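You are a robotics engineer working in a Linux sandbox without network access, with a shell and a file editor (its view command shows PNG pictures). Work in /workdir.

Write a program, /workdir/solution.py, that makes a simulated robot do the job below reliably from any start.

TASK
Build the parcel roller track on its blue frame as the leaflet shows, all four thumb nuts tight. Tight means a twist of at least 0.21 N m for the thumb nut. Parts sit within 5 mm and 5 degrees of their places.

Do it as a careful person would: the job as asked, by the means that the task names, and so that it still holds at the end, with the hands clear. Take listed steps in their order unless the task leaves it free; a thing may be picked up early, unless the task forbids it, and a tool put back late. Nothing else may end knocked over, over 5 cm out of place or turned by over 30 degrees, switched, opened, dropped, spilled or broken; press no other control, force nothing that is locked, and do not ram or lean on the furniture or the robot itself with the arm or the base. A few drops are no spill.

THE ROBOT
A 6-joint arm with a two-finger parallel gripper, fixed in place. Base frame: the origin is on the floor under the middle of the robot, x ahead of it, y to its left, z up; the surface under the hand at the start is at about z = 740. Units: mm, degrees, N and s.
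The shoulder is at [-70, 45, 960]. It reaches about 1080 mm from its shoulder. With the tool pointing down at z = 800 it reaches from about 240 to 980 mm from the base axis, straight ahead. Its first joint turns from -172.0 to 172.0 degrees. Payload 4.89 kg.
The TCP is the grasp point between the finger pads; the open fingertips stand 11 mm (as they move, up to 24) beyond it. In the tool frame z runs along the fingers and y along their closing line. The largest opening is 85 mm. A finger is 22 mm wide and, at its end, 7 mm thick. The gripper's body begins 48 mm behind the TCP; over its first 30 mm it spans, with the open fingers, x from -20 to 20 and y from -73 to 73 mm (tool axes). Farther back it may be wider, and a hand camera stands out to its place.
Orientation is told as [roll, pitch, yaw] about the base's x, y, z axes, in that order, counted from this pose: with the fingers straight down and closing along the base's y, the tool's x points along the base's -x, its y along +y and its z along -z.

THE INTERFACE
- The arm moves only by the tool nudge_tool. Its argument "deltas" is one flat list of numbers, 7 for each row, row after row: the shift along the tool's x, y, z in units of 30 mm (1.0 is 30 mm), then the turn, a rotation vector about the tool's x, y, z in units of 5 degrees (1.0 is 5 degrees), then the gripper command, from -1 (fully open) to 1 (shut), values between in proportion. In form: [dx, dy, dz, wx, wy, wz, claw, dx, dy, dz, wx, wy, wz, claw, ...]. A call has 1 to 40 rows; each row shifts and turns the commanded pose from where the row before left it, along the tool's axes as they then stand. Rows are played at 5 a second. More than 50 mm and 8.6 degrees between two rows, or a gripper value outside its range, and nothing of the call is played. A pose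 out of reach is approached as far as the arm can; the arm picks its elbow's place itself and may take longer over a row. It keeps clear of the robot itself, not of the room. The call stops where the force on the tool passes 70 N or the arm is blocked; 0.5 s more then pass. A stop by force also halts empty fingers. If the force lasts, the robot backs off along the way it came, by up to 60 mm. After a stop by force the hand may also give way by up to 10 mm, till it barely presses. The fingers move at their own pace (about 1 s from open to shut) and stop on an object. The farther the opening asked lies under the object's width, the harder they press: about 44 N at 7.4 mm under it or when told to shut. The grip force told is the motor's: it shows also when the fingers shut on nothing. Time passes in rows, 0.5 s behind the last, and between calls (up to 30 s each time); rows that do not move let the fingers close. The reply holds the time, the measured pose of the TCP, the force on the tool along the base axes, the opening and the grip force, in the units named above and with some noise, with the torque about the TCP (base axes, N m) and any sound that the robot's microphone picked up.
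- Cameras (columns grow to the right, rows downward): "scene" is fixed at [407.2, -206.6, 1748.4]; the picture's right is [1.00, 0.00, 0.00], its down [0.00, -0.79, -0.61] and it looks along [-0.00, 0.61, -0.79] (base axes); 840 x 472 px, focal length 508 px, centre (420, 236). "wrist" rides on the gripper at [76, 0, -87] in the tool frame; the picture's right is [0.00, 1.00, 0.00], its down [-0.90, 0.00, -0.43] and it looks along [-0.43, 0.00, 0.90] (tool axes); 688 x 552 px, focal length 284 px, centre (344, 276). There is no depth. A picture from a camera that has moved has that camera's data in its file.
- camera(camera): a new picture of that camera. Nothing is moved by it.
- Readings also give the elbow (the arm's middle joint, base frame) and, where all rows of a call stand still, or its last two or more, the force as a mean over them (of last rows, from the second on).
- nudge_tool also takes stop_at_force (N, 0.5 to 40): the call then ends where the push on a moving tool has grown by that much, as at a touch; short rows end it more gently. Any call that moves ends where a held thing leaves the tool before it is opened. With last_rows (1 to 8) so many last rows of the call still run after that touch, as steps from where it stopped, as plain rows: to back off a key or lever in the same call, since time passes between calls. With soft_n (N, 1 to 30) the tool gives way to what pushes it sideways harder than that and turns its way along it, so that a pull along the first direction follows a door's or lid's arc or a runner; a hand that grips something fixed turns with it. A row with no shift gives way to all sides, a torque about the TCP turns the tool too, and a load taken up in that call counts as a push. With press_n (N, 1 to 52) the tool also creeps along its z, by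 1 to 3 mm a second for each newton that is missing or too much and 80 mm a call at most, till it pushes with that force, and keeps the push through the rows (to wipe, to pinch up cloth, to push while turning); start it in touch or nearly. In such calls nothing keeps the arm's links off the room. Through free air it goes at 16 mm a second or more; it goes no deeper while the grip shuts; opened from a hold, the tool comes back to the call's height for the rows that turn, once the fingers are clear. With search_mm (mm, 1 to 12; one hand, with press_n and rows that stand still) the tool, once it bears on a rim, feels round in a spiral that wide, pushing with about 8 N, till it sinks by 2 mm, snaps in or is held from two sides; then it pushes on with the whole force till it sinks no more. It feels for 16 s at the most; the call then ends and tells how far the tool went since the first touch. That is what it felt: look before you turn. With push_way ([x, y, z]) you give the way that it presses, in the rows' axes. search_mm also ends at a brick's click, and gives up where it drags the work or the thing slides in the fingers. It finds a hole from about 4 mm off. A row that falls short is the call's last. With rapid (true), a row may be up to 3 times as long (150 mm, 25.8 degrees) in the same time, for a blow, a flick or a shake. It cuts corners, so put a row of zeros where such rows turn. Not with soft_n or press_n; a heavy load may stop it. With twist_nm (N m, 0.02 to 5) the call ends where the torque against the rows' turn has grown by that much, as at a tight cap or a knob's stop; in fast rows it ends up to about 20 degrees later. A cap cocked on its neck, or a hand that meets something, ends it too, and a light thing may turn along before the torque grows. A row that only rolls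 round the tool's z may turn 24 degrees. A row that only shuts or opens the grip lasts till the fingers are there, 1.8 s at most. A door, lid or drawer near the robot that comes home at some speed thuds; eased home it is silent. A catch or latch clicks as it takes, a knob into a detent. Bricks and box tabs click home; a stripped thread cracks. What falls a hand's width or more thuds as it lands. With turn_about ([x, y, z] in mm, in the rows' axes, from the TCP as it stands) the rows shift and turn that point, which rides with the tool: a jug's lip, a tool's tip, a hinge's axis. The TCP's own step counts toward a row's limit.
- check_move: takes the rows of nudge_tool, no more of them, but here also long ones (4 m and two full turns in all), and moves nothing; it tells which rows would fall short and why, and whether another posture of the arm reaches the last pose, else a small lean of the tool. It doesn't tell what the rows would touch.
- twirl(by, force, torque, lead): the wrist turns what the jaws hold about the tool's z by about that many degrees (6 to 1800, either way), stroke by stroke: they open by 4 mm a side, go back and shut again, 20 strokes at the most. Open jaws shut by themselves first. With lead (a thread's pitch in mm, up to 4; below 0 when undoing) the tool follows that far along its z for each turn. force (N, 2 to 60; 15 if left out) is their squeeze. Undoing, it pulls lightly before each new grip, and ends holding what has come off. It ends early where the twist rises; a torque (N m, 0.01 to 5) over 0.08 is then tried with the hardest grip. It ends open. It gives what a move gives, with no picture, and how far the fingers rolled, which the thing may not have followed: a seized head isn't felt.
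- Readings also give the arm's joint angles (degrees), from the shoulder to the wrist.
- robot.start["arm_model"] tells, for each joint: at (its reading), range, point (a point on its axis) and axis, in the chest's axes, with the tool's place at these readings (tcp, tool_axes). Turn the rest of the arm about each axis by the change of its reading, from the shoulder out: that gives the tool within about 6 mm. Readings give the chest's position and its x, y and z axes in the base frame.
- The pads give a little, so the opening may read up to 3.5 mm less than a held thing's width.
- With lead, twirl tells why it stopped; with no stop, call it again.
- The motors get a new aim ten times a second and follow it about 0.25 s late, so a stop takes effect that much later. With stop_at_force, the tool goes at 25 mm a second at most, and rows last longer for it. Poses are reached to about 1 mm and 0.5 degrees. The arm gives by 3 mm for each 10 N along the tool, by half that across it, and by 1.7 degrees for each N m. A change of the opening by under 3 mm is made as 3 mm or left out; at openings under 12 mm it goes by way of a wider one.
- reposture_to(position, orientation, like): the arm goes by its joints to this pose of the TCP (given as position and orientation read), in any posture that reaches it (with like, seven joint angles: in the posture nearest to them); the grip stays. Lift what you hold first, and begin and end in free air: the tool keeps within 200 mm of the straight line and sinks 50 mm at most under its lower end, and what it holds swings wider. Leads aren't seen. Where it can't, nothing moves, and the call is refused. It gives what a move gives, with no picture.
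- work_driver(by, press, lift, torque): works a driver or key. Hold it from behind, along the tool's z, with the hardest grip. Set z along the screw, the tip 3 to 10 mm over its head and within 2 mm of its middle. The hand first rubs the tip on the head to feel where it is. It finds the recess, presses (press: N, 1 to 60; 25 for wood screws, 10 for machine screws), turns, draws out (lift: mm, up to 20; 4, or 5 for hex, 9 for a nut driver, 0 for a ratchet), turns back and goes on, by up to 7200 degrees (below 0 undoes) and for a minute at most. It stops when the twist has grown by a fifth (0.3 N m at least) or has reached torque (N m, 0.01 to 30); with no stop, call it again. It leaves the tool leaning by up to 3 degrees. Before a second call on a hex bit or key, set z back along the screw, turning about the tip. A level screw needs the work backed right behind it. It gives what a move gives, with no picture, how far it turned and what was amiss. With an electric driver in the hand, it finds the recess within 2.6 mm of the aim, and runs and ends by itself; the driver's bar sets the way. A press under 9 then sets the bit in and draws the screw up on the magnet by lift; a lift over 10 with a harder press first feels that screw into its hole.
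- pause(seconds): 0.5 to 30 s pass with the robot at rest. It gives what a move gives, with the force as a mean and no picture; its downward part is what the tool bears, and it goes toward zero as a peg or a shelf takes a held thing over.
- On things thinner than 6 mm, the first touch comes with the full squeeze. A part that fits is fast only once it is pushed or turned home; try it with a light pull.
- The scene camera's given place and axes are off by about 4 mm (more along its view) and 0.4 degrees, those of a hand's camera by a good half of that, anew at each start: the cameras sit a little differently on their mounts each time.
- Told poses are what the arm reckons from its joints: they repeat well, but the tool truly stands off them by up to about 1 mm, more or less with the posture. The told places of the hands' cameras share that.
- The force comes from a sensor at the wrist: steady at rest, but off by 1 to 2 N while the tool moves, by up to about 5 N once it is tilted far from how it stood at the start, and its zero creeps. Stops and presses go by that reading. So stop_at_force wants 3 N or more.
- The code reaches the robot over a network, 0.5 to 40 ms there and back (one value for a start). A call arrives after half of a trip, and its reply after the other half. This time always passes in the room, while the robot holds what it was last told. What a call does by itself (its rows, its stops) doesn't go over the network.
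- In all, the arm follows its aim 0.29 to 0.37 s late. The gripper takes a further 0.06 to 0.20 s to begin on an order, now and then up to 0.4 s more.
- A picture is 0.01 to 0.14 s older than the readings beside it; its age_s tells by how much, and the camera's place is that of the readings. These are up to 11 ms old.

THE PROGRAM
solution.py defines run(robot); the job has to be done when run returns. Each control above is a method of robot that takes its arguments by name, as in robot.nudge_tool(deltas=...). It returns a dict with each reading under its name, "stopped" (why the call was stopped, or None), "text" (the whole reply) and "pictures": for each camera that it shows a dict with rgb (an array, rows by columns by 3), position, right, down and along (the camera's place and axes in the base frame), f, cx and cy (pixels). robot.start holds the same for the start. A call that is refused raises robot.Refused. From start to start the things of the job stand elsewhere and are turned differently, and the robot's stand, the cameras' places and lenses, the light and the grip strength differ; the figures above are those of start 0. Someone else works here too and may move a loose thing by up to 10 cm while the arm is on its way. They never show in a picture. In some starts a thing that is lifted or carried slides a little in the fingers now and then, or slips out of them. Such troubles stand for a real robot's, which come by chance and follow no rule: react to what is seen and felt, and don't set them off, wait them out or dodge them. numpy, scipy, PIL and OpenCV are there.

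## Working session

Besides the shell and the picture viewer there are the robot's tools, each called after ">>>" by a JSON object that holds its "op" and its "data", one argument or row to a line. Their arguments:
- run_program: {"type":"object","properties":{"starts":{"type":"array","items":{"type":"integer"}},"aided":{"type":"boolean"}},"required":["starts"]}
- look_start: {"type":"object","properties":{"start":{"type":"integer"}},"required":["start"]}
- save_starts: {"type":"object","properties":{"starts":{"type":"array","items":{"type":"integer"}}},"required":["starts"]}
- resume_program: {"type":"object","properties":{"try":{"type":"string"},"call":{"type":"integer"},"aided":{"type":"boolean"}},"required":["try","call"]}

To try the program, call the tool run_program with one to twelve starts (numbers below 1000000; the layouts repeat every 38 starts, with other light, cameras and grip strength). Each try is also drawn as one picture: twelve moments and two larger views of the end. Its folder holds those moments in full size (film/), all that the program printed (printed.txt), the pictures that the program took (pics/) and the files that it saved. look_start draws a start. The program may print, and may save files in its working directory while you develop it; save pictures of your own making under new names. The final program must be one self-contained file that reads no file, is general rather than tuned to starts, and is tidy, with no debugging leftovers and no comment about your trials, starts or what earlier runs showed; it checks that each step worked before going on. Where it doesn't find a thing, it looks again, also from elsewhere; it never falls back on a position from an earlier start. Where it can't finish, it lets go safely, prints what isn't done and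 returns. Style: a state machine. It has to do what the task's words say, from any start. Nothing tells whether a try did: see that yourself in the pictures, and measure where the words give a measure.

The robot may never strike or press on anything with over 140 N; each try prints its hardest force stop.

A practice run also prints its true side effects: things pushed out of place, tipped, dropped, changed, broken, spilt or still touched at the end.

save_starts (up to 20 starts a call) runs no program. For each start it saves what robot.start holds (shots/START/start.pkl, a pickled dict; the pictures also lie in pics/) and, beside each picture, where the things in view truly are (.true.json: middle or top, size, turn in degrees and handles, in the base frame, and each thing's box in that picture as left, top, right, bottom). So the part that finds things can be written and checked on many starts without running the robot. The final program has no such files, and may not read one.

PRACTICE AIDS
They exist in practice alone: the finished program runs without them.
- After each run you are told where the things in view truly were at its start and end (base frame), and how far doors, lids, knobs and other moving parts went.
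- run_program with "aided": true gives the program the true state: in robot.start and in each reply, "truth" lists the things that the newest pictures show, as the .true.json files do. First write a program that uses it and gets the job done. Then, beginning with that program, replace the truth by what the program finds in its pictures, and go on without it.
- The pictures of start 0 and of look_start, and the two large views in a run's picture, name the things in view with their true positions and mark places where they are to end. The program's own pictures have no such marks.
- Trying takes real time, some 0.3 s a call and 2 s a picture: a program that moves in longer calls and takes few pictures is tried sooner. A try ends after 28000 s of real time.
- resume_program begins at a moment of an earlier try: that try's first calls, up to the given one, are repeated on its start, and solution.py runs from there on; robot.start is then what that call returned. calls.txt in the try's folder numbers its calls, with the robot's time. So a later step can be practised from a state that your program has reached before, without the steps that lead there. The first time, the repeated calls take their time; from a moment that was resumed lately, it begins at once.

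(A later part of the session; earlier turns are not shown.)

```bash
cd /workdir; cat src/f_plan.py src/g_arm.py
```

```text
# ------------------------------------------------------------------------------------ planning

SHOULDER = np.array([60.0, 0.0, 960.0])
POLE_SWING = -106.0
UP = np.array([0.0, 0.0, 1.0])
TRAVEL_Z = BENCH_Z + 103
DRAW_BACK = 46.0
DRAG_OPENING = 45


class Posture:
    """How the arm stands for a tool pose: its stretch, its wrist's roll and balls along its links."""

    def __init__(self, tool):
        along = tool[:3, 2]
        wrist = tool[:3, 3] - 242 * along - SHOULDER
        self.radius = norm(wrist[:2])
        swing = np.arctan2(wrist[1], wrist[0]) - np.arcsin(min(1, 134 / self.radius))
        left = np.array([-np.sin(swing), np.cos(swing), 0])
        ahead = unit(np.cross(along, left))
        forearm = wrist - 134 * left - 100 * ahead
        self.swing, self.span = np.degrees(swing), norm(forearm)
        self.roll = np.degrees(np.arctan2(tool[:3, 1] @ ahead, -tool[:3, 0] @ ahead))
        self.balls = SHOULDER + [wrist + 60 * along, wrist, wrist - 100 * ahead, forearm + 67 * left,
                                 forearm, 0.9 * forearm + 15 * UP]
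        self.sound = (self.span < 803 and self.radius > 255 and abs(self.roll) < 165
                      and self.swing > POLE_SWING and self.balls[1:, 2].min() > BENCH_Z + 140)


def path(start, goal, pace, swing=8.4):
    """Poses along a straight line, turning the way round that the wrist allows."""
    first, last = Posture(start), Posture(goal)
    wanted = (last.swing - first.swing) - (last.roll - first.roll)
    yaw = wanted + wrap(heading(goal @ turn(z=90)) - heading(start @ turn(z=90)) - wanted)
    tilt = gap(start, turn(z=-yaw) @ goal)[3:]
    line = goal[:3, 3] - start[:3, 3]
    count = int(max(norm(line) / pace, (abs(yaw) + norm(tilt)) / swing)) + 1
    poses = [turn(z=yaw * part) @ start @ turn(*tilt * part) for part in np.arange(1, count + 1) / count]
    for k, pose in enumerate(poses, 1):
        pose[:3, 3] = start[:3, 3] + line * k / count
    return poses


@lru_cache(maxsize=None)
def hand_wire(opening):
    return np.vstack([solid.wire for solid in finger_solids(opening) + PALM])


@lru_cache(maxsize=None)
def pad_corners(*openings):
    return np.vstack([solid.corners for opening in openings for solid in finger_solids(opening)[:2]])


def headroom(tool, points, things):
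    """The room between the tall things and the arm, with points that ride on the tool."""
    points, balls = apply(tool, points), Posture(tool).balls
    return min(min(thing.distance(points), thing.distance(balls) - 56)
               for thing in things if thing.shape in (LEAFLET, WALLS))


def finger_room(tool, opening, obstacles, behind=0):
    """The room between the hand, on its way in along its axis, and a cloud of obstacle points."""
    points = apply(inv(tool), obstacles)
    points = points[(abs(points[:, :2] - (30, 0)) < 90).all(1) & (points[:, 2] < 36)]
    room = 12.0
    for solid in finger_solids(opening, behind) + PALM:
        near = ((points > solid.corners.min(0) - room) & (points < solid.corners.max(0) + room)).all(1)
        room = solid.distance(points[near]).min(initial=room)
    return room


def raised(tool, points):
    """The tool's pose lifted, if need be, till points that ride on it pass over the low things."""
    return shift(z=max(0, TRAVEL_Z - apply(tool, points)[:, 2].min())) @ tool


def route(start, goal, points, things, frame):
    """Waypoints that keep clear of the leaflet: the straight way, or one bent toward the robot."""
    def drawn_in(tool):
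        return shift(*-frame[:3, 1] * np.clip(apply(inv(frame), tool[:3, 3])[1] + 20, 0, None)) @ tool

    def room(waypoints):
        poses = [pose for a, b in zip([start, *waypoints], waypoints) for pose in path(a, b, 35, 15)]
        return min(15, *(headroom(pose, points, things) for pose in poses))

    first, last = raised(start, points), raised(goal, points)
    sag = shift(z=max(raised(pose, points)[2, 3] - pose[2, 3] for pose in path(first, last, 50, 15)))
    first, last = sag @ first, sag @ last
    best, most = None, -np.inf
    for middle in [], [drawn_in(first)], [drawn_in(last)], [drawn_in(first), drawn_in(last)]:
        waypoints = [first, *middle, last, goal]
        if (free := room(waypoints)) > most + 1:
            best, most = waypoints, free
        if most >= 15:
            break
    return best if most > 0 else None


def width(shape, in_hand):
    """How wide a part is between the fingers."""
    return {BAR: 20, NUT: 27, STOP: 85 if abs(in_hand[1, 2]) > 0.7 else 8}.get(shape, 28)


def setting_down(shape, in_hand):
    """How a held part is let go so that it comes to rest upright, or a quarter turn nearer to that.

    Returns the tool's attitude, the part's attitude at rest, and the quarter turns still lacking.
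    """
    if width(shape, in_hand) == WIDE_OPEN:
        rest = turn(x=-90 * np.sign(in_hand[2, 1]))
        return rest @ inv(shift(*-in_hand[:3, 3]) @ in_hand), rest, 0
    most_tilt, topples = (58, 34) if shape is BAR else (45, 25)
    angle = np.degrees(np.arccos(np.clip(-in_hand[2, 2], -1, 1)))
    axis = unit(np.cross(UP, in_hand[:3, 2]))
    quarters = max(0, int(np.ceil((angle - most_tilt - topples) / 90)))
    angle -= 90 * quarters
    rest = HAND_DOWN @ turn(*axis * angle) @ shift(*-in_hand[:3, 3]) @ in_hand
    return HAND_DOWN @ turn(*axis * np.clip(angle, -most_tilt, most_tilt)), rest, quarters


@dataclass
class Grasp:
    """A way to hold a part: spin turns the part onto itself, and tool is the tool's pose on it then."""
    spin: np.ndarray
    tool: np.ndarray
    width: int
    opening: int
    cost: float
    fit_for_seat: bool

    def on(self, part):
        return part.pose @ self.spin @ self.tool


def holds(shape):
    """Rows of (offset from the middle, roll, pitch, how far the fingertips reach past the middle)."""
    pitches = 0, -10, 10, -20, 20, -30, 30
    if shape in ROLLERS:
        return [*itertools.product((0, -15, 15, -30, 30, -45, 45, -56, 56), (0,), pitches, (8, 5, 3)),
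                *itertools.product((0, -30, 30, -56, 56), (0,), (0, -20, 20), (0, -3))]
    if shape is BAR:
        return [*itertools.product((18, 35, 55, 75, 100), (0,), pitches, (3, 0)),
                *itertools.product((0, 25, 50, 75, 100), (-90, 90), (0,), (-4,))]
    if shape is NUT:
        overturned = [sign * pitch for pitch in range(45, 181, 15) for sign in (1, -1)]
        return [*itertools.product((0, -4, -8), (0,), pitches, (5, 1)),
                *itertools.product((0,), (0,), overturned, (5, 1))]
    return [*itertools.product((0, -20, 20), (0,), pitches, (-12, -22)),
            *itertools.product((0,), (0,), (42, -42, 52, -52, 90, -90, 135, -135, 180), (-26,)),
            *itertools.product((-25, -10, 5), (-90, 90), (45,), (-8.3,)),
            *itertools.product((-25, -10), (-90, 90), (30,), (-4.2,))]


@lru_cache(maxsize=None)
def grasps(shape):
    """The ways to hold a shape, each with a cost for how awkward it is."""
    spins = [turn(z=yaw) for yaw in range(0, 360, 45 if shape is NUT else 180)]
    if shape in ROLLERS or shape is BAR:
        rolls = (0, 180) if shape is BAR else (0, -8, 8, -16, 16, -22, 22, -30, 30, -38, 38)
        spins = [spin @ turn(x=roll) for spin in spins for roll in rolls]
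    margins = {BAR: (12, 6), NUT: (12, 6), STOP: (22, 12)}.get(shape, (10, 6))
    found, best_depth = [], holds(shape)[0][3]
    for offset, roll, pitch, depth in holds(shape):
        tool = shift(-offset) @ turn(x=roll) @ HAND_DOWN @ turn(y=pitch)
        across = width(shape, inv(tool))
        tool = tool @ shift(z=depth - fingertip(across))
        cost = ((offset / (2.4 if shape is NUT else 15)) ** 2 + min(abs(pitch) / 20, 2) ** 2
                + 0.6 * abs(best_depth - depth) + 40 * setting_down(shape, inv(tool))[2])
        exact = {NUT: pitch == offset == 0, BAR: offset < 60 and abs(pitch + roll) <= 20,
                 STOP: True}.get(shape, depth > 0)
        openings = sorted({min(across + margin, WIDE_OPEN) for margin in margins}, reverse=True)
        found += [Grasp(spin, tool, across, opening, cost + 1.5 * rank, exact)
                  for spin in spins for rank, opening in enumerate(openings)]
    return found


def ranked_grasps(part):
    """The grasps that come from above, as (cost, grasp), the easiest first."""
    ranked, resting = [], rests(part.shape, part.pose)
    for grasp in grasps(part.shape):
        if grasp.width == WIDE_OPEN and not resting:
            continue
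        tool = grasp.on(part)
        tilt = np.degrees(np.arccos(np.clip(-tool[2, 2], -1, 1)))
        if tilt < 50 and apply(tool, pad_corners(grasp.opening, grasp.width))[:, 2].min() > BENCH_Z + 2:
            ranked.append((grasp.cost + (tilt / 11) ** 2, grasp))
    return sorted(ranked, key=lambda entry: entry[0])


def cloud(things, centre):
    """Points on the things round a place."""
    points = np.vstack([thing.skin for thing in things if thing.shape is not WALLS])
    return points[norm(points[:, :2] - centre[:2], axis=1) < 240]


def lookouts(tool):
    """The far and the near pose from which the hand looks at what it is about to take."""
    near = tool @ shift(z=-DRAW_BACK)
    return shift(z=80) @ near, near


def grasp_room(tool, opening, things, obstacles):
    """The least room that the hand has on its way to a grasp; below zero if the arm can't make it."""
    stations = tool, shift(z=35) @ tool, *lookouts(tool), shift(z=25) @ lookouts(tool)[0]
    if not all(Posture(station).sound for station in stations):
        return -np.inf
    room = finger_room(tool, opening, obstacles, 60)
    if room > 0:
        room = min(room, *(headroom(station, hand_wire(opening), things) / 3 for station in stations))
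    return room


def seatings(shape, in_hand, seat):
    """The tool poses that bring a held part to its seat."""
    poses = [seat @ turn(z=yaw) @ inv(in_hand) for yaw in range(0, 360, 45 if shape is NUT else 180)]
    return [pose for pose in poses if Posture(pose).sound and Posture(shift(z=110) @ pose).sound]


def choose_grasp(part, things, now, surcharge=lambda grasp: 0):
    """The easiest grasp that has room, or None, with its cost."""
    obstacles, roll = cloud(things, part.place), Posture(now).roll
    best, least = None, np.inf
    for cost, grasp in ranked_grasps(part):
        if cost > least:
            break
        room = grasp_room(grasp.on(part), grasp.opening, things, obstacles)
        if room > 0.3:
            posture = Posture(grasp.on(part))
            cost += (1.5 * max(0, 4 - room) ** 2 + abs(posture.roll - roll) / 200
                     + max(0, posture.span - 780) / 12 + max(0, POLE_SWING + 3 - posture.swing) * 2)
            if cost < least and (cost := cost + surcharge(grasp)) < least:
                best, least = grasp, cost
    return best, least


# ------------------------------------------------------------------------------------ the arm


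class Mishap(Exception):
    """A step didn't go as planned; the job takes stock and tries again."""


class OutOfReach(Mishap):
    """The arm stopped short of a pose without touching anything."""


class Arm:
    """Moves the tool to poses and takes pictures. Its poses agree with those of the wrist camera."""

    def __init__(self, robot):
        self.robot, self.reading = robot, robot.start
        self.bias = np.eye(4)
        self.white, self.mount = bench_white(robot.start["pictures"]["wrist"]), np.eye(4)
        self.claw = -1.0
        self.view_of(robot.start["pictures"]["wrist"])
        self.aim = self.pose

    @property
    def pose(self):
        pose = shift(*self.reading["position"]) @ shift(*self.bias[:3, 3])
        pose[:3, :3] = self.bias[:3, :3] @ self.told_axes()
        return pose

    def told_axes(self):
        turned = Rotation.from_euler("xyz", self.reading["orientation"], degrees=True).as_matrix()
        return turned @ HAND_DOWN[:3, :3]

    @property
    def opening(self):
        return self.reading["grip_width"]

    def view_of(self, picture):
        view = View(picture, self.white, self.mount, self.opening)
        self.bias[:3, 3] += 0.5 * (view.tool[:3, 3] - self.pose[:3, 3])
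        self.bias[:3, :3] = view.tool[:3, :3] @ self.told_axes().T
        return view

    def look(self, balance=False):
        picture = self.robot.camera(camera="wrist")["pictures"]["wrist"]
        if balance:
            self.white = bench_white(picture)
        return self.view_of(picture)

    def play(self, poses, **options):
        """Sends poses as rows. Returns why the robot stopped short, or None."""
        for first in range(0, len(poses), 40):
            chunk, deltas = poses[first:first + 40], []
            for before, after in zip([self.aim, *chunk], chunk):
                deltas += [*gap(before, after) / (30, 30, 30, 5, 5, 5), self.claw]
            self.reading = self.robot.nudge_tool(deltas=[float(value) for value in deltas], **options)
            self.aim = chunk[-1]
            if self.reading["stopped"]:
                self.aim = self.pose
                return self.reading["stopped"]
            if "out of reach" in self.reading["text"]:
                self.aim = self.pose
                raise OutOfReach("the arm doesn't reach that far")
        return None

    def move(self, *waypoints, pace=45.0, rest=2):
        """Goes through free air."""
        poses = [self.aim]
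        for waypoint in waypoints:
            if abs(gap(poses[-1], waypoint)).max() > 0.01:
                poses += path(poses[-1], waypoint, pace)
        if stopped := self.play(poses[1:] + poses[-1:] * rest):
            raise Mishap(f"the arm stopped on its way: {stopped}")
        if rest:
            error = gap(self.aim, self.pose)
            self.aim = self.aim @ step(error * (1 if norm(error[:3]) > 1.5 or norm(error[3:]) > 0.7 else 0.2))

    def feel(self, goal, force, pace=5.0):
        """Goes straight toward a pose till it touches something. Returns whether it did."""
        start, line = self.aim, goal[:3, 3] - self.aim[:3, 3]
        stopped = self.play(path(start, goal, pace), stop_at_force=force)
        if stopped and "as much as was asked" not in stopped:
            raise Mishap(f"the arm stopped on its way: {stopped}")
        if stopped:
            self.aim = shift(*unit(line) * (unit(line) @ (self.pose - goal)[:3, 3])) @ goal
        return bool(stopped)

    def twirl(self, **options):
        """Turns what lies between the fingers. Returns why the robot stopped, or None."""
        self.reading = self.robot.twirl(**options)
        self.aim = self.pose
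        self.set_claw(self.opening)
        return self.reading["stopped"]

    def set_claw(self, opening):
        self.claw = float(np.clip(1 - 2 * opening / WIDE_OPEN, -1, 1))

    def grip(self, opening):
        self.set_claw(opening)
        self.play([self.aim])
```

```bash
cd /workdir; cat src/h_bench.py
```

```text
# ------------------------------------------------------------------------------------ the bench


class Bench:
    """What is known of the work place: the frame, the props, and the loose and the fitted parts."""

    def __init__(self, frame):
        self.frame = frame
        self.fixed = [Thing(shape, frame) for shape in (FRAME, BOLTS, WALLS)]
        self.seats = [Thing(shape, frame @ seat) for shape, seat in SEATS]
        self.stopovers = [Thing(STOP, frame @ pose) for pose in STOPOVERS]
        self.props, self.loose, self.fitted = [], [], []
        self.fallen, self.failed_holds = set(), []

    def things(self, *besides):
        every = self.fixed + self.props + self.loose + self.fitted
        return [thing for thing in every if thing not in besides]

    def lacking(self, shape):
        return PARTS.get(shape, 1) - sum(thing.shape is shape for thing in self.things())

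    def open_seats(self):
        return [seat for seat in self.seats if seat not in self.fitted]

    def in_seat(self, seat, views):
        """The pose of the part that the views show in a seat, or None. A nut may stand higher."""
        others = self.things(seat)
        if seat.shape is NUT:
            result = settle(NUT, seat.pose @ shift(z=4), views, others, (0.7, 0.7, 6, 0.1, 0.1, 20))
        else:
            play = (1.5, 1, 2, 1.5, 1, 1) if seat.shape is STOP else (1.5, 0.5, 0.5, 0, 0.2, 0.2)
            result = confirm(seat, views, others, play)
        there = (result.share if seat.shape is BAR else result.agreement) > 0.55 and result.marks > 20
        return result.pose if there and abs(gap(seat.pose, result.pose)[:2]).max() < 4 else None

    def review(self, views):
        """Forgets the loose parts that aren't where they were, and notes what sits in the next seats.

        The slotted block is light, so it is measured anew as well.
        """
        for part in list(self.loose):
            result = confirm(part, views, self.things(part), sliding(part.shape, part.pose, 1.5))
            if convincing(part.shape, result):
                part.pose = result.pose
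            else:
                self.loose.remove(part)
        for block in (prop for prop in self.props if prop.shape is STOP_STAND):
            for found in find(STOP_STAND, views, block.place, 100, self.things(block), 1):
                block.pose = found.pose
        seats = self.open_seats()
        for seat in seats:
            if seat.shape is seats[0].shape and not occupied(seat.shape, seat.pose, self.loose):
                if (pose := self.in_seat(seat, views)) is not None and seat.shape is NUT:
                    self.loose.append(Thing(NUT, pose))
                elif pose is not None:
                    self.fitted.append(seat)

    def stud_under(self, part):
        """The open seat on whose stud a nut stands, or None."""
        if part.shape is NUT and part.pose[2, 2] > 0.99:
            for seat in self.open_seats():
                if seat.shape is NUT and (abs(gap(seat.pose, part.pose)[:3]) < (3, 3, 12)).all():
                    return seat
        return None

    def discover(self, shapes, views):
        """Adds the things of these shapes that the views show and that aren't known yet."""
        for shape in shapes:
            if shape in self.fallen and self.lacking(shape) > 0:
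                self.loose += find_fallen(shape, views, self.things(), self.lacking(shape))
            if (lacking := self.lacking(shape)) > 0:
                middle, radius = ((0, 230, 0), 220) if shape is LEAFLET else ((0, 100, 0), 680)
                found = find(shape, views, apply(self.frame, middle), radius, self.things(), lacking)
                (self.loose if shape in PARTS else self.props).extend(found)
                if shape is STOP and found:
                    self.props = [prop for prop in self.props if prop.shape is not STOP_STAND]
                    self.props.append(Thing(STOP_STAND, on_bench(found[0].pose)))

    def follow(self, part, view):
        """Measures a loose part anew, and looks round if it was moved. Returns whether it was seen."""
        others = self.things(part)
        play = sliding(part.shape, part.pose, 8)
        result = settle(part.shape, part.pose, [view], others, play)
        if part.fallen and (part.shape is NUT or lies_flat(part)):
            flipped = settle(part.shape, part.pose @ turn(x=180), [view], others, play)
            if flipped.agreement > result.agreement + 0.04:
                result = flipped
        sure = result.marks > 25 and (result.agreement > 0.7 or result.share > 0.95)
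        found = [] if sure or part.fallen else find(part.shape, [view], part.place, 150, others, 1)
        if sure or found or convincing(part.shape, result):
            part.pose = found[0].pose if found else result.pose
            return True
        return False

    def refresh(self, view, *besides):
        """Follows the loose parts that a picture should show but doesn't."""
        for part in self.loose:
            if part not in besides and norm(part.place[:2] - view.pose[:2, 3]) < 280:
                play = sliding(part.shape, part.pose, 2)
                result = fit(part.shape, part.pose, [view], play, (4, 2), self.things(part))
                if result.marks > 30 and result.agreement < 0.3:
                    self.follow(part, view)

    def inside_frame(self, part):
        points = apply(inv(self.frame) @ part.pose, part.shape.solids[0].wire)
        return (abs(points[:, :2]) < (183, 96)).all(1).any()

    def built_before(self, shape):
        """The parts that may stand on the frame when one of this shape is fetched."""
        last = max(index for index, seat in enumerate(self.seats) if seat.shape is shape)
        return self.seats[:last]

    def grasp_for(self, part, seat, now, begun=None):
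        """The best grasp that brings a part to a seat (or anywhere, without one), with its cost.

        A grasp already begun is favoured, and those like one that failed are shunned.
        """
        def surcharge(grasp):
            if seat and not (grasp.fit_for_seat and self.seatings(seat, inv(grasp.tool))):
                return np.inf
            offsets = [inv(failed) @ grasp.on(part) for failed in self.failed_holds]
            failures = sum(norm(offset[:3, 3]) < 20 and abs(offset.diagonal()).min() > 0.99
                           for offset in offsets)
            return 6 * failures + 5 * (begun is not None and grasp is not begun)

        same = self.loose if part in self.stopovers else [part]
        return choose_grasp(part, self.things(*same), now, surcharge)

    def seatings(self, seat, in_hand):
        things, across = self.fixed + self.props + self.fitted, width(seat.shape, in_hand)
        obstacles = cloud(things, seat.place)
        return [tool for tool in seatings(seat.shape, in_hand, seat.pose)
                if finger_room(tool, across, obstacles) > 0 and headroom(tool, hand_wire(across), things) > 5]

    def useful_stopovers(self, seat, now):
        """The stopovers from which the end stop can be brought to its seat."""
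        return [stopover for stopover in self.stopovers
                if seat.shape is STOP and self.grasp_for(stopover, seat, now)[0]]

    def dragging(self, part):
        """How the fingertips draw a flat end stop to a free place: the tool's first and last pose."""
        flat, others = laid(STOP, part.pose), self.things(part)
        tools = [hand(*flat[:3, 3], heading(flat) + yaw) @ shift(z=-4 - fingertip(DRAG_OPENING))
                 for yaw in (0, 180)]
        obstacles = cloud(others, part.place)
        tools = [tool for tool in tools if grasp_room(tool, DRAG_OPENING, others, obstacles) > 0]
        if not tools:
            raise Mishap("the fingers have no room on the end stop")
        first = min(tools, key=lambda tool: abs(Posture(tool).roll))
        in_hand = inv(first) @ flat

        def clearance(tool):
            points = apply(tool @ in_hand, STOP.hull.wire)
            return min(thing.distance(points) for thing in others)

        def passable(last):
            return all(clearance(tool) > least for tool in path(first, last, 15, 15))

        least = min(clearance(first), 3) - 1
        return first, self.parking(part, in_hand, first, 5, passable)[0]

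    def parking(self, part, in_hand, now, margin=18, passable=lambda tool: True):
        """The nearest free place for a held part, from where it can be taken well later on.

        Returns the tool's pose for letting go and the part's pose at rest.
        """
        shape, others, across = part.shape, self.things(part), width(part.shape, in_hand)
        later = others + [seat for seat in self.built_before(shape) if seat not in others]
        keep_off = [thing for thing in later if thing.shape not in (BOLTS, WALLS)]
        tool, rest, _ = setting_down(shape, in_hand)
        lowest = apply(tool, np.vstack([apply(in_hand, shape.hull.corners), hand_wire(across)]))[:, 2].min()
        tool = shift(*-(tool @ in_hand)[:2, 3], -lowest) @ tool
        rest = shift(z=-apply(rest, shape.hull.corners)[:, 2].min()) @ rest
        least, easiest = ranked_grasps(Thing(shape, shift(z=BENCH_Z) @ rest))[0]
        stopovers = self.useful_stopovers(self.seats[-1], now) if across == WIDE_OPEN else []

        def surcharge(grasp):
            leads_on = not stopovers or any(self.seatings(seat, inv(grasp.tool)) for seat in stopovers)
            return 0 if leads_on and grasp.fit_for_seat >= easiest.fit_for_seat else np.inf

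        here, opening = apply(inv(self.frame), part.place)[:2], min(across + 10, WIDE_OPEN)
        bearing = heading(inv(self.frame) @ now @ turn(z=90))
        spots = itertools.product(range(-460, 500, 20), range(-180, 320, 20), (bearing, 0, 90, 180, 270))
        for x, y, yaw in sorted(spots, key=lambda spot: norm(spot[:2] - here) + abs(wrap(spot[2] - bearing))):
            spot = shift(x, y) @ turn(z=yaw - heading(tool @ turn(z=90)))
            outline = apply(spot @ rest, shape.hull.corners)
            if outline[:, 1].min() < BENCH_FRONT + 30 or abs(outline[:, 0]).max() > BENCH_X - 40:
                continue
            spot = on_bench(self.frame) @ spot
            parked = Thing(shape, spot @ rest)
            points = apply(parked.pose, shape.hull.wire)
            clearances = (thing.shape.hull.distance(apply(inv(thing.pose), points)) for thing in keep_off)
            if (all(clearance.min() > margin for clearance in clearances) and passable(spot @ tool)
                    and grasp_room(spot @ tool, opening, others, cloud(others, parked.place)) > 3
                    and choose_grasp(parked, later, now, surcharge)[1] < least + 4):
                return spot @ tool, parked.pose
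        raise Mishap(f"there is no free place for the {shape.name}")
```

```bash
cd /workdir; cat src/i_job.py
```

```text
# ------------------------------------------------------------------------------------ the job
# Views are hand poses in the frame's axes: x, y, z, yaw, pitch.

FRAME_VIEWS = [(0, 30, 210, 90, 0), (130, 0, 170, 0, 0), (0, -60, 150, 90, -20), (-130, 0, 170, 180, 0),
               (0, -10, 190, 90, 20)]
BENCH_VIEWS = [(-350, -110, 230, 90, 8), (-350, 60, 230, 90, 0), (-300, 190, 200, 110, -20),
               (0, 120, 220, 90, -15), (370, 150, 230, 90, -5), (370, -80, 230, 90, 5)]
CLOSER_VIEWS = [(380, -40, 170, 150, 0), (330, 200, 180, 60, -15), (120, -110, 170, 30, 0),
                (-120, -110, 170, 150, 0), (-380, -60, 170, 30, 0), (-330, 150, 170, 60, -20),
                (0, 0, 170, 0, 0)]
HOVER = {BRAKE: 22, STEEL: 22, BAR: 41, NUT: 21, STOP: 34}
RETRY_SHIFTS = [(0, 0, 0), (0, 0, 0), (0, 0.8, 0.2), (0, -0.8, -0.2), (1, 0, -0.3), (-1, 0, 0.3)]
NUT_TORQUE, NUT_PITCH = 0.3, 1.25
MOST_STEPS, MOST_MISHAPS = 300, 16


class Job:
    """Each state is a method that does one step, checks it and returns the next state."""

    def __init__(self, robot):
        self.robot, self.arm = robot, Arm(robot)
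        self.bench = None
        self.views = []
        self.part = self.seat = self.grasp = self.hold = self.in_hand = None
        self.in_doubt = False

    def run(self):
        state, mishaps = self.find_frame, 0
        for _ in range(MOST_STEPS):
            try:
                state = state()
            except (Mishap, self.robot.Refused) as mishap:
                print(f"{state.__name__}: {mishap}")
                state, mishaps = self.recover, mishaps + 1
            if state == self.finish or mishaps == MOST_MISHAPS:
                break
        with suppress(Mishap, self.robot.Refused):
            self.finish()

    # ---- helpers

    def riders(self):
        """Points on the hand and on what it holds, in the tool's axes."""
        points = hand_wire(round(self.arm.opening))
        if self.in_hand is not None:
            points = np.vstack([points, apply(self.in_hand, self.part.shape.hull.wire)])
        return points

    def travel(self, goal):
        waypoints = route(self.arm.aim, goal, self.riders(), self.bench.things(), self.bench.frame)
        if waypoints is None:
            raise Mishap("there is no free way past the leaflet")
        self.arm.move(*waypoints, pace=45 if self.in_hand is None else 30)

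    def tour(self, stations):
        """Takes a picture at each station, or as near to it as the arm safely gets."""
        views = []
        self.arm.set_claw(WIDE_OPEN)
        for station in stations:
            tool = self.bench.frame @ hand(*station)
            for _ in range(30):
                posture = Posture(tool)
                if posture.sound and headroom(tool, hand_wire(85), self.bench.things()) > 15:
                    with suppress(OutOfReach):
                        self.travel(tool)
                    views.append(self.arm.look())
                    break
                if posture.swing > POLE_SWING:
                    tool = shift(*tool[:2, 3] * (0.02 if posture.radius < 300 else -0.01)) @ tool
                else:
                    tool = turn(z=1.5) @ tool
        return views

    def back_off(self, rest=0):
        """Draws the empty hand out along its fingers, and lifts it till it clears the low things."""
        aim = self.arm.aim
        rise = raised(aim, self.riders())[2, 3] - aim[2, 3]
        if rise > 1:
            drawn = aim @ shift(z=max(rise / aim[2, 2], -DRAW_BACK))
            try:
                self.arm.move(drawn, raised(drawn, self.riders()), rest=rest)
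            except OutOfReach:
                self.arm.move(turn(z=4) @ raised(self.arm.aim, self.riders()), pace=15)

    def holding(self):
        return self.in_hand is not None and abs(self.arm.opening - width(self.part.shape, self.in_hand)) < 4

    def let_go(self, margin):
        self.arm.grip(width(self.part.shape, self.in_hand) + margin)
        self.in_hand = None

    def measure_in_hand(self):
        """Looks how the part sits in the fingers. Returns the picture, or None if it doesn't tell."""
        view, shape = self.arm.look(), self.part.shape
        if not self.holding():
            raise Mishap(f"the {shape.name} is not in the fingers")
        spread = {NUT: (4, 0.5, 3, 0.1, 1, 0.1), BAR: (6, 0.5, 2, 0.1, 4, 0.5),
                  STOP: (5, 0.5, 5, 0.3, 4, 0.5)}.get(shape, (6, 0.5, 2, 0, 4, 0.5))
        if abs(self.in_hand[1, 2]) > 0.7:
            spread = np.take(spread, (0, 2, 1, 3, 5, 4))
        result = fit(shape, view.tool @ self.in_hand, [view], np.minimum(spread, 0.3), (2, 2))
        slid = settle(shape, view.tool @ self.in_hand, [view], [], spread)
        if slid.agreement > result.agreement + 0.1:
            result = slid
        if result.agreement < 0.55:
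            return None
        self.in_hand = inv(view.tool) @ result.pose
        self.part.pose = result.pose
        return view

    def seating(self):
        """The tool pose that seats the held part, from a new picture of it and of the frame."""
        bench, shape, view = self.bench, self.part.shape, self.measure_in_hand()
        if view is None:
            raise Mishap(f"the {shape.name} isn't seen well in the fingers")
        if shape is NUT and (norm(self.in_hand[:2, 3]) > 1.8 or self.in_hand[2, 2] > -0.998):
            raise Mishap("the thumb nut sits askew in the fingers")
        others = [thing for thing in bench.things() if thing.shape not in (FRAME, WALLS)]
        frame = fit(FRAME, bench.frame, [view], (0.3, 0.3, 0.01, 0.01, 0.01, 0.05), (3, 2), others).pose
        options = seatings(shape, self.in_hand, frame @ inv(bench.frame) @ self.seat.pose)
        tool = min(options, key=lambda option: norm(gap(self.arm.pose, option)[3:]), default=None)
        if tool is None or norm(gap(self.arm.pose, tool)[3:]) > 30:
            raise Mishap(f"the arm can't seat the {shape.name} as it is held")
        return tool

    # ---- states

    def find_frame(self):
        scene = self.robot.start["pictures"]["scene"]
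        found = guesses(FRAME, [View(scene, bench_white(scene))], self.arm.pose[:3, 3], 800)
        bearing = np.degrees(np.arctan2(*self.arm.pose[1::-1, 3]))
        for swing in 0, 0, 15, -30:
            if found and not swing:
                bearing = np.degrees(np.arctan2(*found[0][1][1::-1, 3]))
            lookout = turn(z=bearing + swing) @ hand(560, 0, BENCH_Z + 320, 0)
            self.arm.move(shift(z=lookout[2, 3] - self.arm.aim[2, 3]) @ self.arm.aim, lookout)
            scene = self.robot.camera(camera="scene")["pictures"]["scene"]
            views = [View(scene, bench_white(scene)), self.arm.look(balance=True)]
            found = guesses(FRAME, views, lookout[:3, 3], 800)
            if found and found[0][0] > 0.65:
                frame = found[0][1]
                self.bench = Bench(frame if frame[:2, 1] @ frame[:2, 3] > 0 else frame @ turn(z=180))
                return self.calibrate
        raise Mishap("the blue frame isn't in sight")

    def calibrate(self):
        """Fits the frame and the camera's seat on its mount to pictures from several sides."""
        self.arm.move(self.bench.frame @ hand(0, 0, 290, 90))
        self.arm.look(balance=True)
        self.views = self.tour(FRAME_VIEWS)
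        play = (3, 3, 3, 0.3, 0.3, 0.3)
        rough = fit(FRAME, self.bench.frame, self.views, SEARCHES[FRAME].spread, (20, 14, 9, 6), (), play)
        fine = fit(FRAME, on_bench(rough.pose), self.views, (20, 20, 1, 0.1, 0.1, 3), (4, 3, 2, 2),
                   [Thing(BOLTS, rough.pose)], play)
        if fine.agreement < 0.5:
            self.bench = None
            raise Mishap("the frame doesn't match its model")
        self.arm.mount = self.arm.mount @ rough.mount @ fine.mount
        self.bench = Bench(fine.pose)
        self.bench.discover([LEAFLET], self.views)
        return self.survey

    def survey(self):
        """Maps the loose parts, from more sides if one is lacking."""
        bench, views = self.bench, self.views or self.tour(FRAME_VIEWS)
        self.views, self.in_doubt = [], False
        for stations in BENCH_VIEWS, CLOSER_VIEWS:
            views += self.tour(stations)
            bench.review(views)
            bench.discover([LEAFLET, CRADLE, *reversed(PARTS)], views)
            lacking = {shape for shape in PARTS if bench.lacking(shape) > 0}
            if not lacking:
                break
        bench.fallen |= lacking
        return self.choose

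    def choose(self):
        """Picks the next part: first those that are in the way, then by the leaflet."""
        bench, now = self.bench, self.arm.pose
        if not bench.open_seats():
            return self.finish
        self.grasp = None
        for self.part in bench.loose:
            if seat := bench.stud_under(self.part):
                self.seat = seat
                return self.approach
        self.seat = bench.open_seats()[0]
        shape = self.seat.shape

        def walled_in_later(part):
            later = bench.fixed + bench.built_before(part.shape)
            return rests(part.shape, part.pose) and choose_grasp(part, later, now)[0] is None

        wanted = [part for part in bench.loose if part.shape is shape]
        inside = [part for part in bench.loose if bench.inside_frame(part)]
        blockers = [part for part in bench.loose
                    if part in inside or (part.fallen if part in wanted else walled_in_later(part))]
        urgent = [part for part in blockers if part in wanted and inside in ([], [part])]
        neighbours = [part for part in bench.loose if any(part.distance(other.skin) < 20 for other in wanted)]
        flat, stopovers = list(filter(lies_flat, wanted)), bench.useful_stopovers(self.seat, now)
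        if flat and not stopovers:
            return self.finish
        for parts, seat in (([part for part in blockers if part not in wanted], None), (urgent, self.seat),
                            *((blockers, stopover) for stopover in stopovers),
                            (blockers, None), (wanted, self.seat), (wanted, None), (neighbours, None)):
            costs = [bench.grasp_for(part, seat, now)[1] for part in parts]
            if min(costs, default=np.inf) < np.inf:
                self.part, self.seat = parts[int(np.argmin(costs))], seat
                return self.approach
        if flat:
            self.part = flat[0]
            return self.drag
        raise Mishap(f"no {shape.name} can be taken")

    def drag(self):
        """Draws an end stop that lies where it can't be gripped to a place where it can."""
        arm = self.arm
        first, last = self.bench.dragging(self.part)
        arm.set_claw(DRAG_OPENING)
        self.travel(shift(z=45) @ first)
        if not arm.feel(shift(z=-4) @ first, 5):
            raise Mishap("the fingertips don't find the end stop")
        arm.play(path(first, last, 6, 4), press_n=10)
        arm.aim = arm.pose
        self.back_off()
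        return self.survey

    def approach(self):
        """Comes to the part in two steps, measuring it and its neighbours at each."""
        arm, bench, part = self.arm, self.bench, self.part
        stage = 0
        for _ in range(8):
            self.grasp, _ = bench.grasp_for(part, self.seat, arm.pose, self.grasp)
            if self.grasp is None:
                self.back_off()
                return self.choose
            self.hold = self.grasp.on(part)
            far, near = lookouts(self.hold)
            error = gap(near if stage == 2 else far, arm.pose)
            if norm(error[:2]) > (25, 25, 6)[stage] or norm(error[3:]) > (20, 20, 6)[stage]:
                self.back_off()
                stage = 0
            if stage == 2:
                return self.take
            if stage == 0:
                self.travel(far)
            else:
                arm.set_claw(self.grasp.opening)
                arm.move(far, near, pace=25, rest=3)
            view = arm.look()
            if not bench.follow(part, view):
                raise Mishap(f"the {part.shape.name} isn't where it was")
            bench.refresh(view, part)
            stage += 1
        raise Mishap(f"the {part.shape.name} can't be approached")

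    def take(self):
        arm, part, tool = self.arm, self.part, self.hold
        arm.set_claw(self.grasp.opening)
        arm.move(tool @ shift(z=gap(tool, arm.aim)[2]), rest=1)
        if arm.feel(tool, 8) and gap(arm.pose, tool)[2] > 2.5:
            raise Mishap(f"the fingers met something beside the {part.shape.name}")
        arm.move(tool)
        part.pose = part.pose @ self.grasp.spin
        self.in_hand = inv(arm.pose) @ part.pose
        self.in_hand[1, 3] = 0
        arm.grip(0)
        if not self.holding():
            raise Mishap(f"the fingers closed to {arm.opening:.0f} mm on the {part.shape.name}")
        return self.start_thread if self.bench.stud_under(part) else self.lift

    def lift(self):
        start = self.arm.aim
        if self.arm.feel(shift(z=35) @ start, 20):
            self.arm.move(start)
            self.let_go(10)
            raise Mishap(f"the {self.part.shape.name} doesn't come free")
        self.hold = None
        self.arm.move(self.arm.aim)
        if self.in_hand[2, 2] < -0.8:
            self.measure_in_hand()
        return self.carry if self.seat else self.park

    def park(self):
        """Sets the held part down out of the way, and upright if it had fallen over."""
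        arm = self.arm
        tool, rest = self.bench.parking(self.part, self.in_hand, arm.pose)
        self.travel(raised(tool, self.riders()))
        arm.move(shift(z=25) @ tool, pace=25, rest=0)
        arm.feel(shift(z=-1.5) @ tool, 4, pace=4)
        self.part.pose = rest
        self.part.fallen = lies_flat(self.part)
        tilted = tool[2, 2] > -0.77
        self.in_doubt |= tilted
        self.let_go(5 if tilted else 10)
        if tilted:
            arm.move(shift(*-15 * unit(tool[:2, 2]), 1) @ arm.aim, pace=4, rest=0)
        self.back_off()
        return self.survey if self.in_doubt else self.choose

    def carry(self):
        options = self.bench.seatings(self.seat, self.in_hand)
        if not options:
            raise Mishap(f"the arm can't seat the {self.part.shape.name} as it is held")
        now, best = Posture(self.arm.pose).roll, -45 if self.part.shape is NUT else 0
        rolls = np.array([Posture(option).roll for option in options])
        tool = options[np.argmin(abs(rolls - now) / 2 + abs(rolls - best))]
        self.travel(raised(tool, self.riders()))
        return self.set_in

    def set_in(self):
        """Lowers the part into its seat by feel; where it catches, tries again a little aside."""
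        arm, shape = self.arm, self.part.shape
        for x, y, yaw in RETRY_SHIFTS:
            arm.move(shift(z=HOVER[shape]) @ self.seating(), pace=25)
            tool = self.seating() @ self.in_hand @ shift(x, y) @ turn(z=yaw) @ inv(self.in_hand)
            arm.move(shift(z=HOVER[shape] - 5) @ tool, pace=2, rest=0)
            arm.feel(shift(z=-1.5) @ tool, 6, pace=3)
            short = arm.pose[2, 3] - tool[2, 3]
            if short < {NUT: 11.5, BAR: 2.5, STOP: 3.5}.get(shape, 4.5):
                if shape is NUT:
                    return self.start_thread
                self.let_go(6)
                return self.check
            arm.move(shift(z=HOVER[shape] + 12) @ tool, pace=12)
        raise Mishap(f"the {shape.name} doesn't go in")

    def start_thread(self):
        """Turns the nut onto its thread without letting go, and tries it with a light pull."""
        arm = self.arm
        axis = arm.aim @ self.in_hand
        arm.play([axis @ turn(z=-8 * row) @ inv(self.in_hand) for row in range(16)], press_n=5, twist_nm=0.1)
        arm.aim = on_thread = arm.pose
        arm.feel(shift(z=8) @ on_thread, 10, pace=2)
        if arm.pose[2, 3] > on_thread[2, 3] + 3:
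            raise Mishap("the thumb nut hasn't caught its thread")
        arm.move(on_thread)
        self.in_hand = None
        return self.tighten

    def tighten(self):
        for _ in range(5):
            if stopped := self.arm.twirl(by=1440, force=20, torque=NUT_TORQUE, lead=NUT_PITCH):
                break
        if "torque asked" not in str(stopped):
            raise Mishap(f"the thumb nut isn't tight: {stopped}")
        return self.check

    def check(self):
        """Looks whether the part that was let go sits in its seat."""
        bench, part = self.bench, self.part
        self.back_off(rest=2)
        bench.loose.remove(part)
        pose = bench.in_seat(self.seat, [self.arm.look()])
        if pose is None or pose[2, 3] > self.seat.place[2] + 4:
            bench.fallen.add(part.shape)
            raise Mishap(f"the {part.shape.name} isn't seen in its seat")
        if self.seat in bench.stopovers:
            bench.loose.append(Thing(STOP, pose, fallen=True))
        else:
            bench.fitted.append(self.seat)
        return self.choose

    def recover(self):
        """Frees the hand after a mishap, and takes stock anew."""
        self.in_doubt = True
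        if self.hold is not None:
            self.bench.failed_holds.append(self.hold)
            self.hold = None
        if self.holding() and self.seat:
            self.seat = None
            return self.lift
        self.free_hand()
        return self.survey if self.bench else self.find_frame

    def free_hand(self):
        if self.holding():
            self.arm.feel(shift(z=BENCH_Z - apply(self.arm.aim, self.riders())[:, 2].min()) @ self.arm.aim, 5)
        if self.in_hand is not None:
            self.bench.fallen.add(self.part.shape)
            self.let_go(10)
        self.back_off()

    def finish(self):
        """Takes the hand clear of the work and tells what is left undone."""
        seats = self.bench.open_seats() if self.bench else None
        if seats is None:
            print("Nothing is built: the blue frame wasn't found.")
        elif seats:
            print("Not fitted:", ", ".join(seat.shape.name for seat in seats))
        else:
            print("The track is built and its four thumb nuts are tight.")
        self.free_hand()
        if self.bench:
            self.tour(FRAME_VIEWS[:1])


def run(robot):
    Job(robot).run()
```

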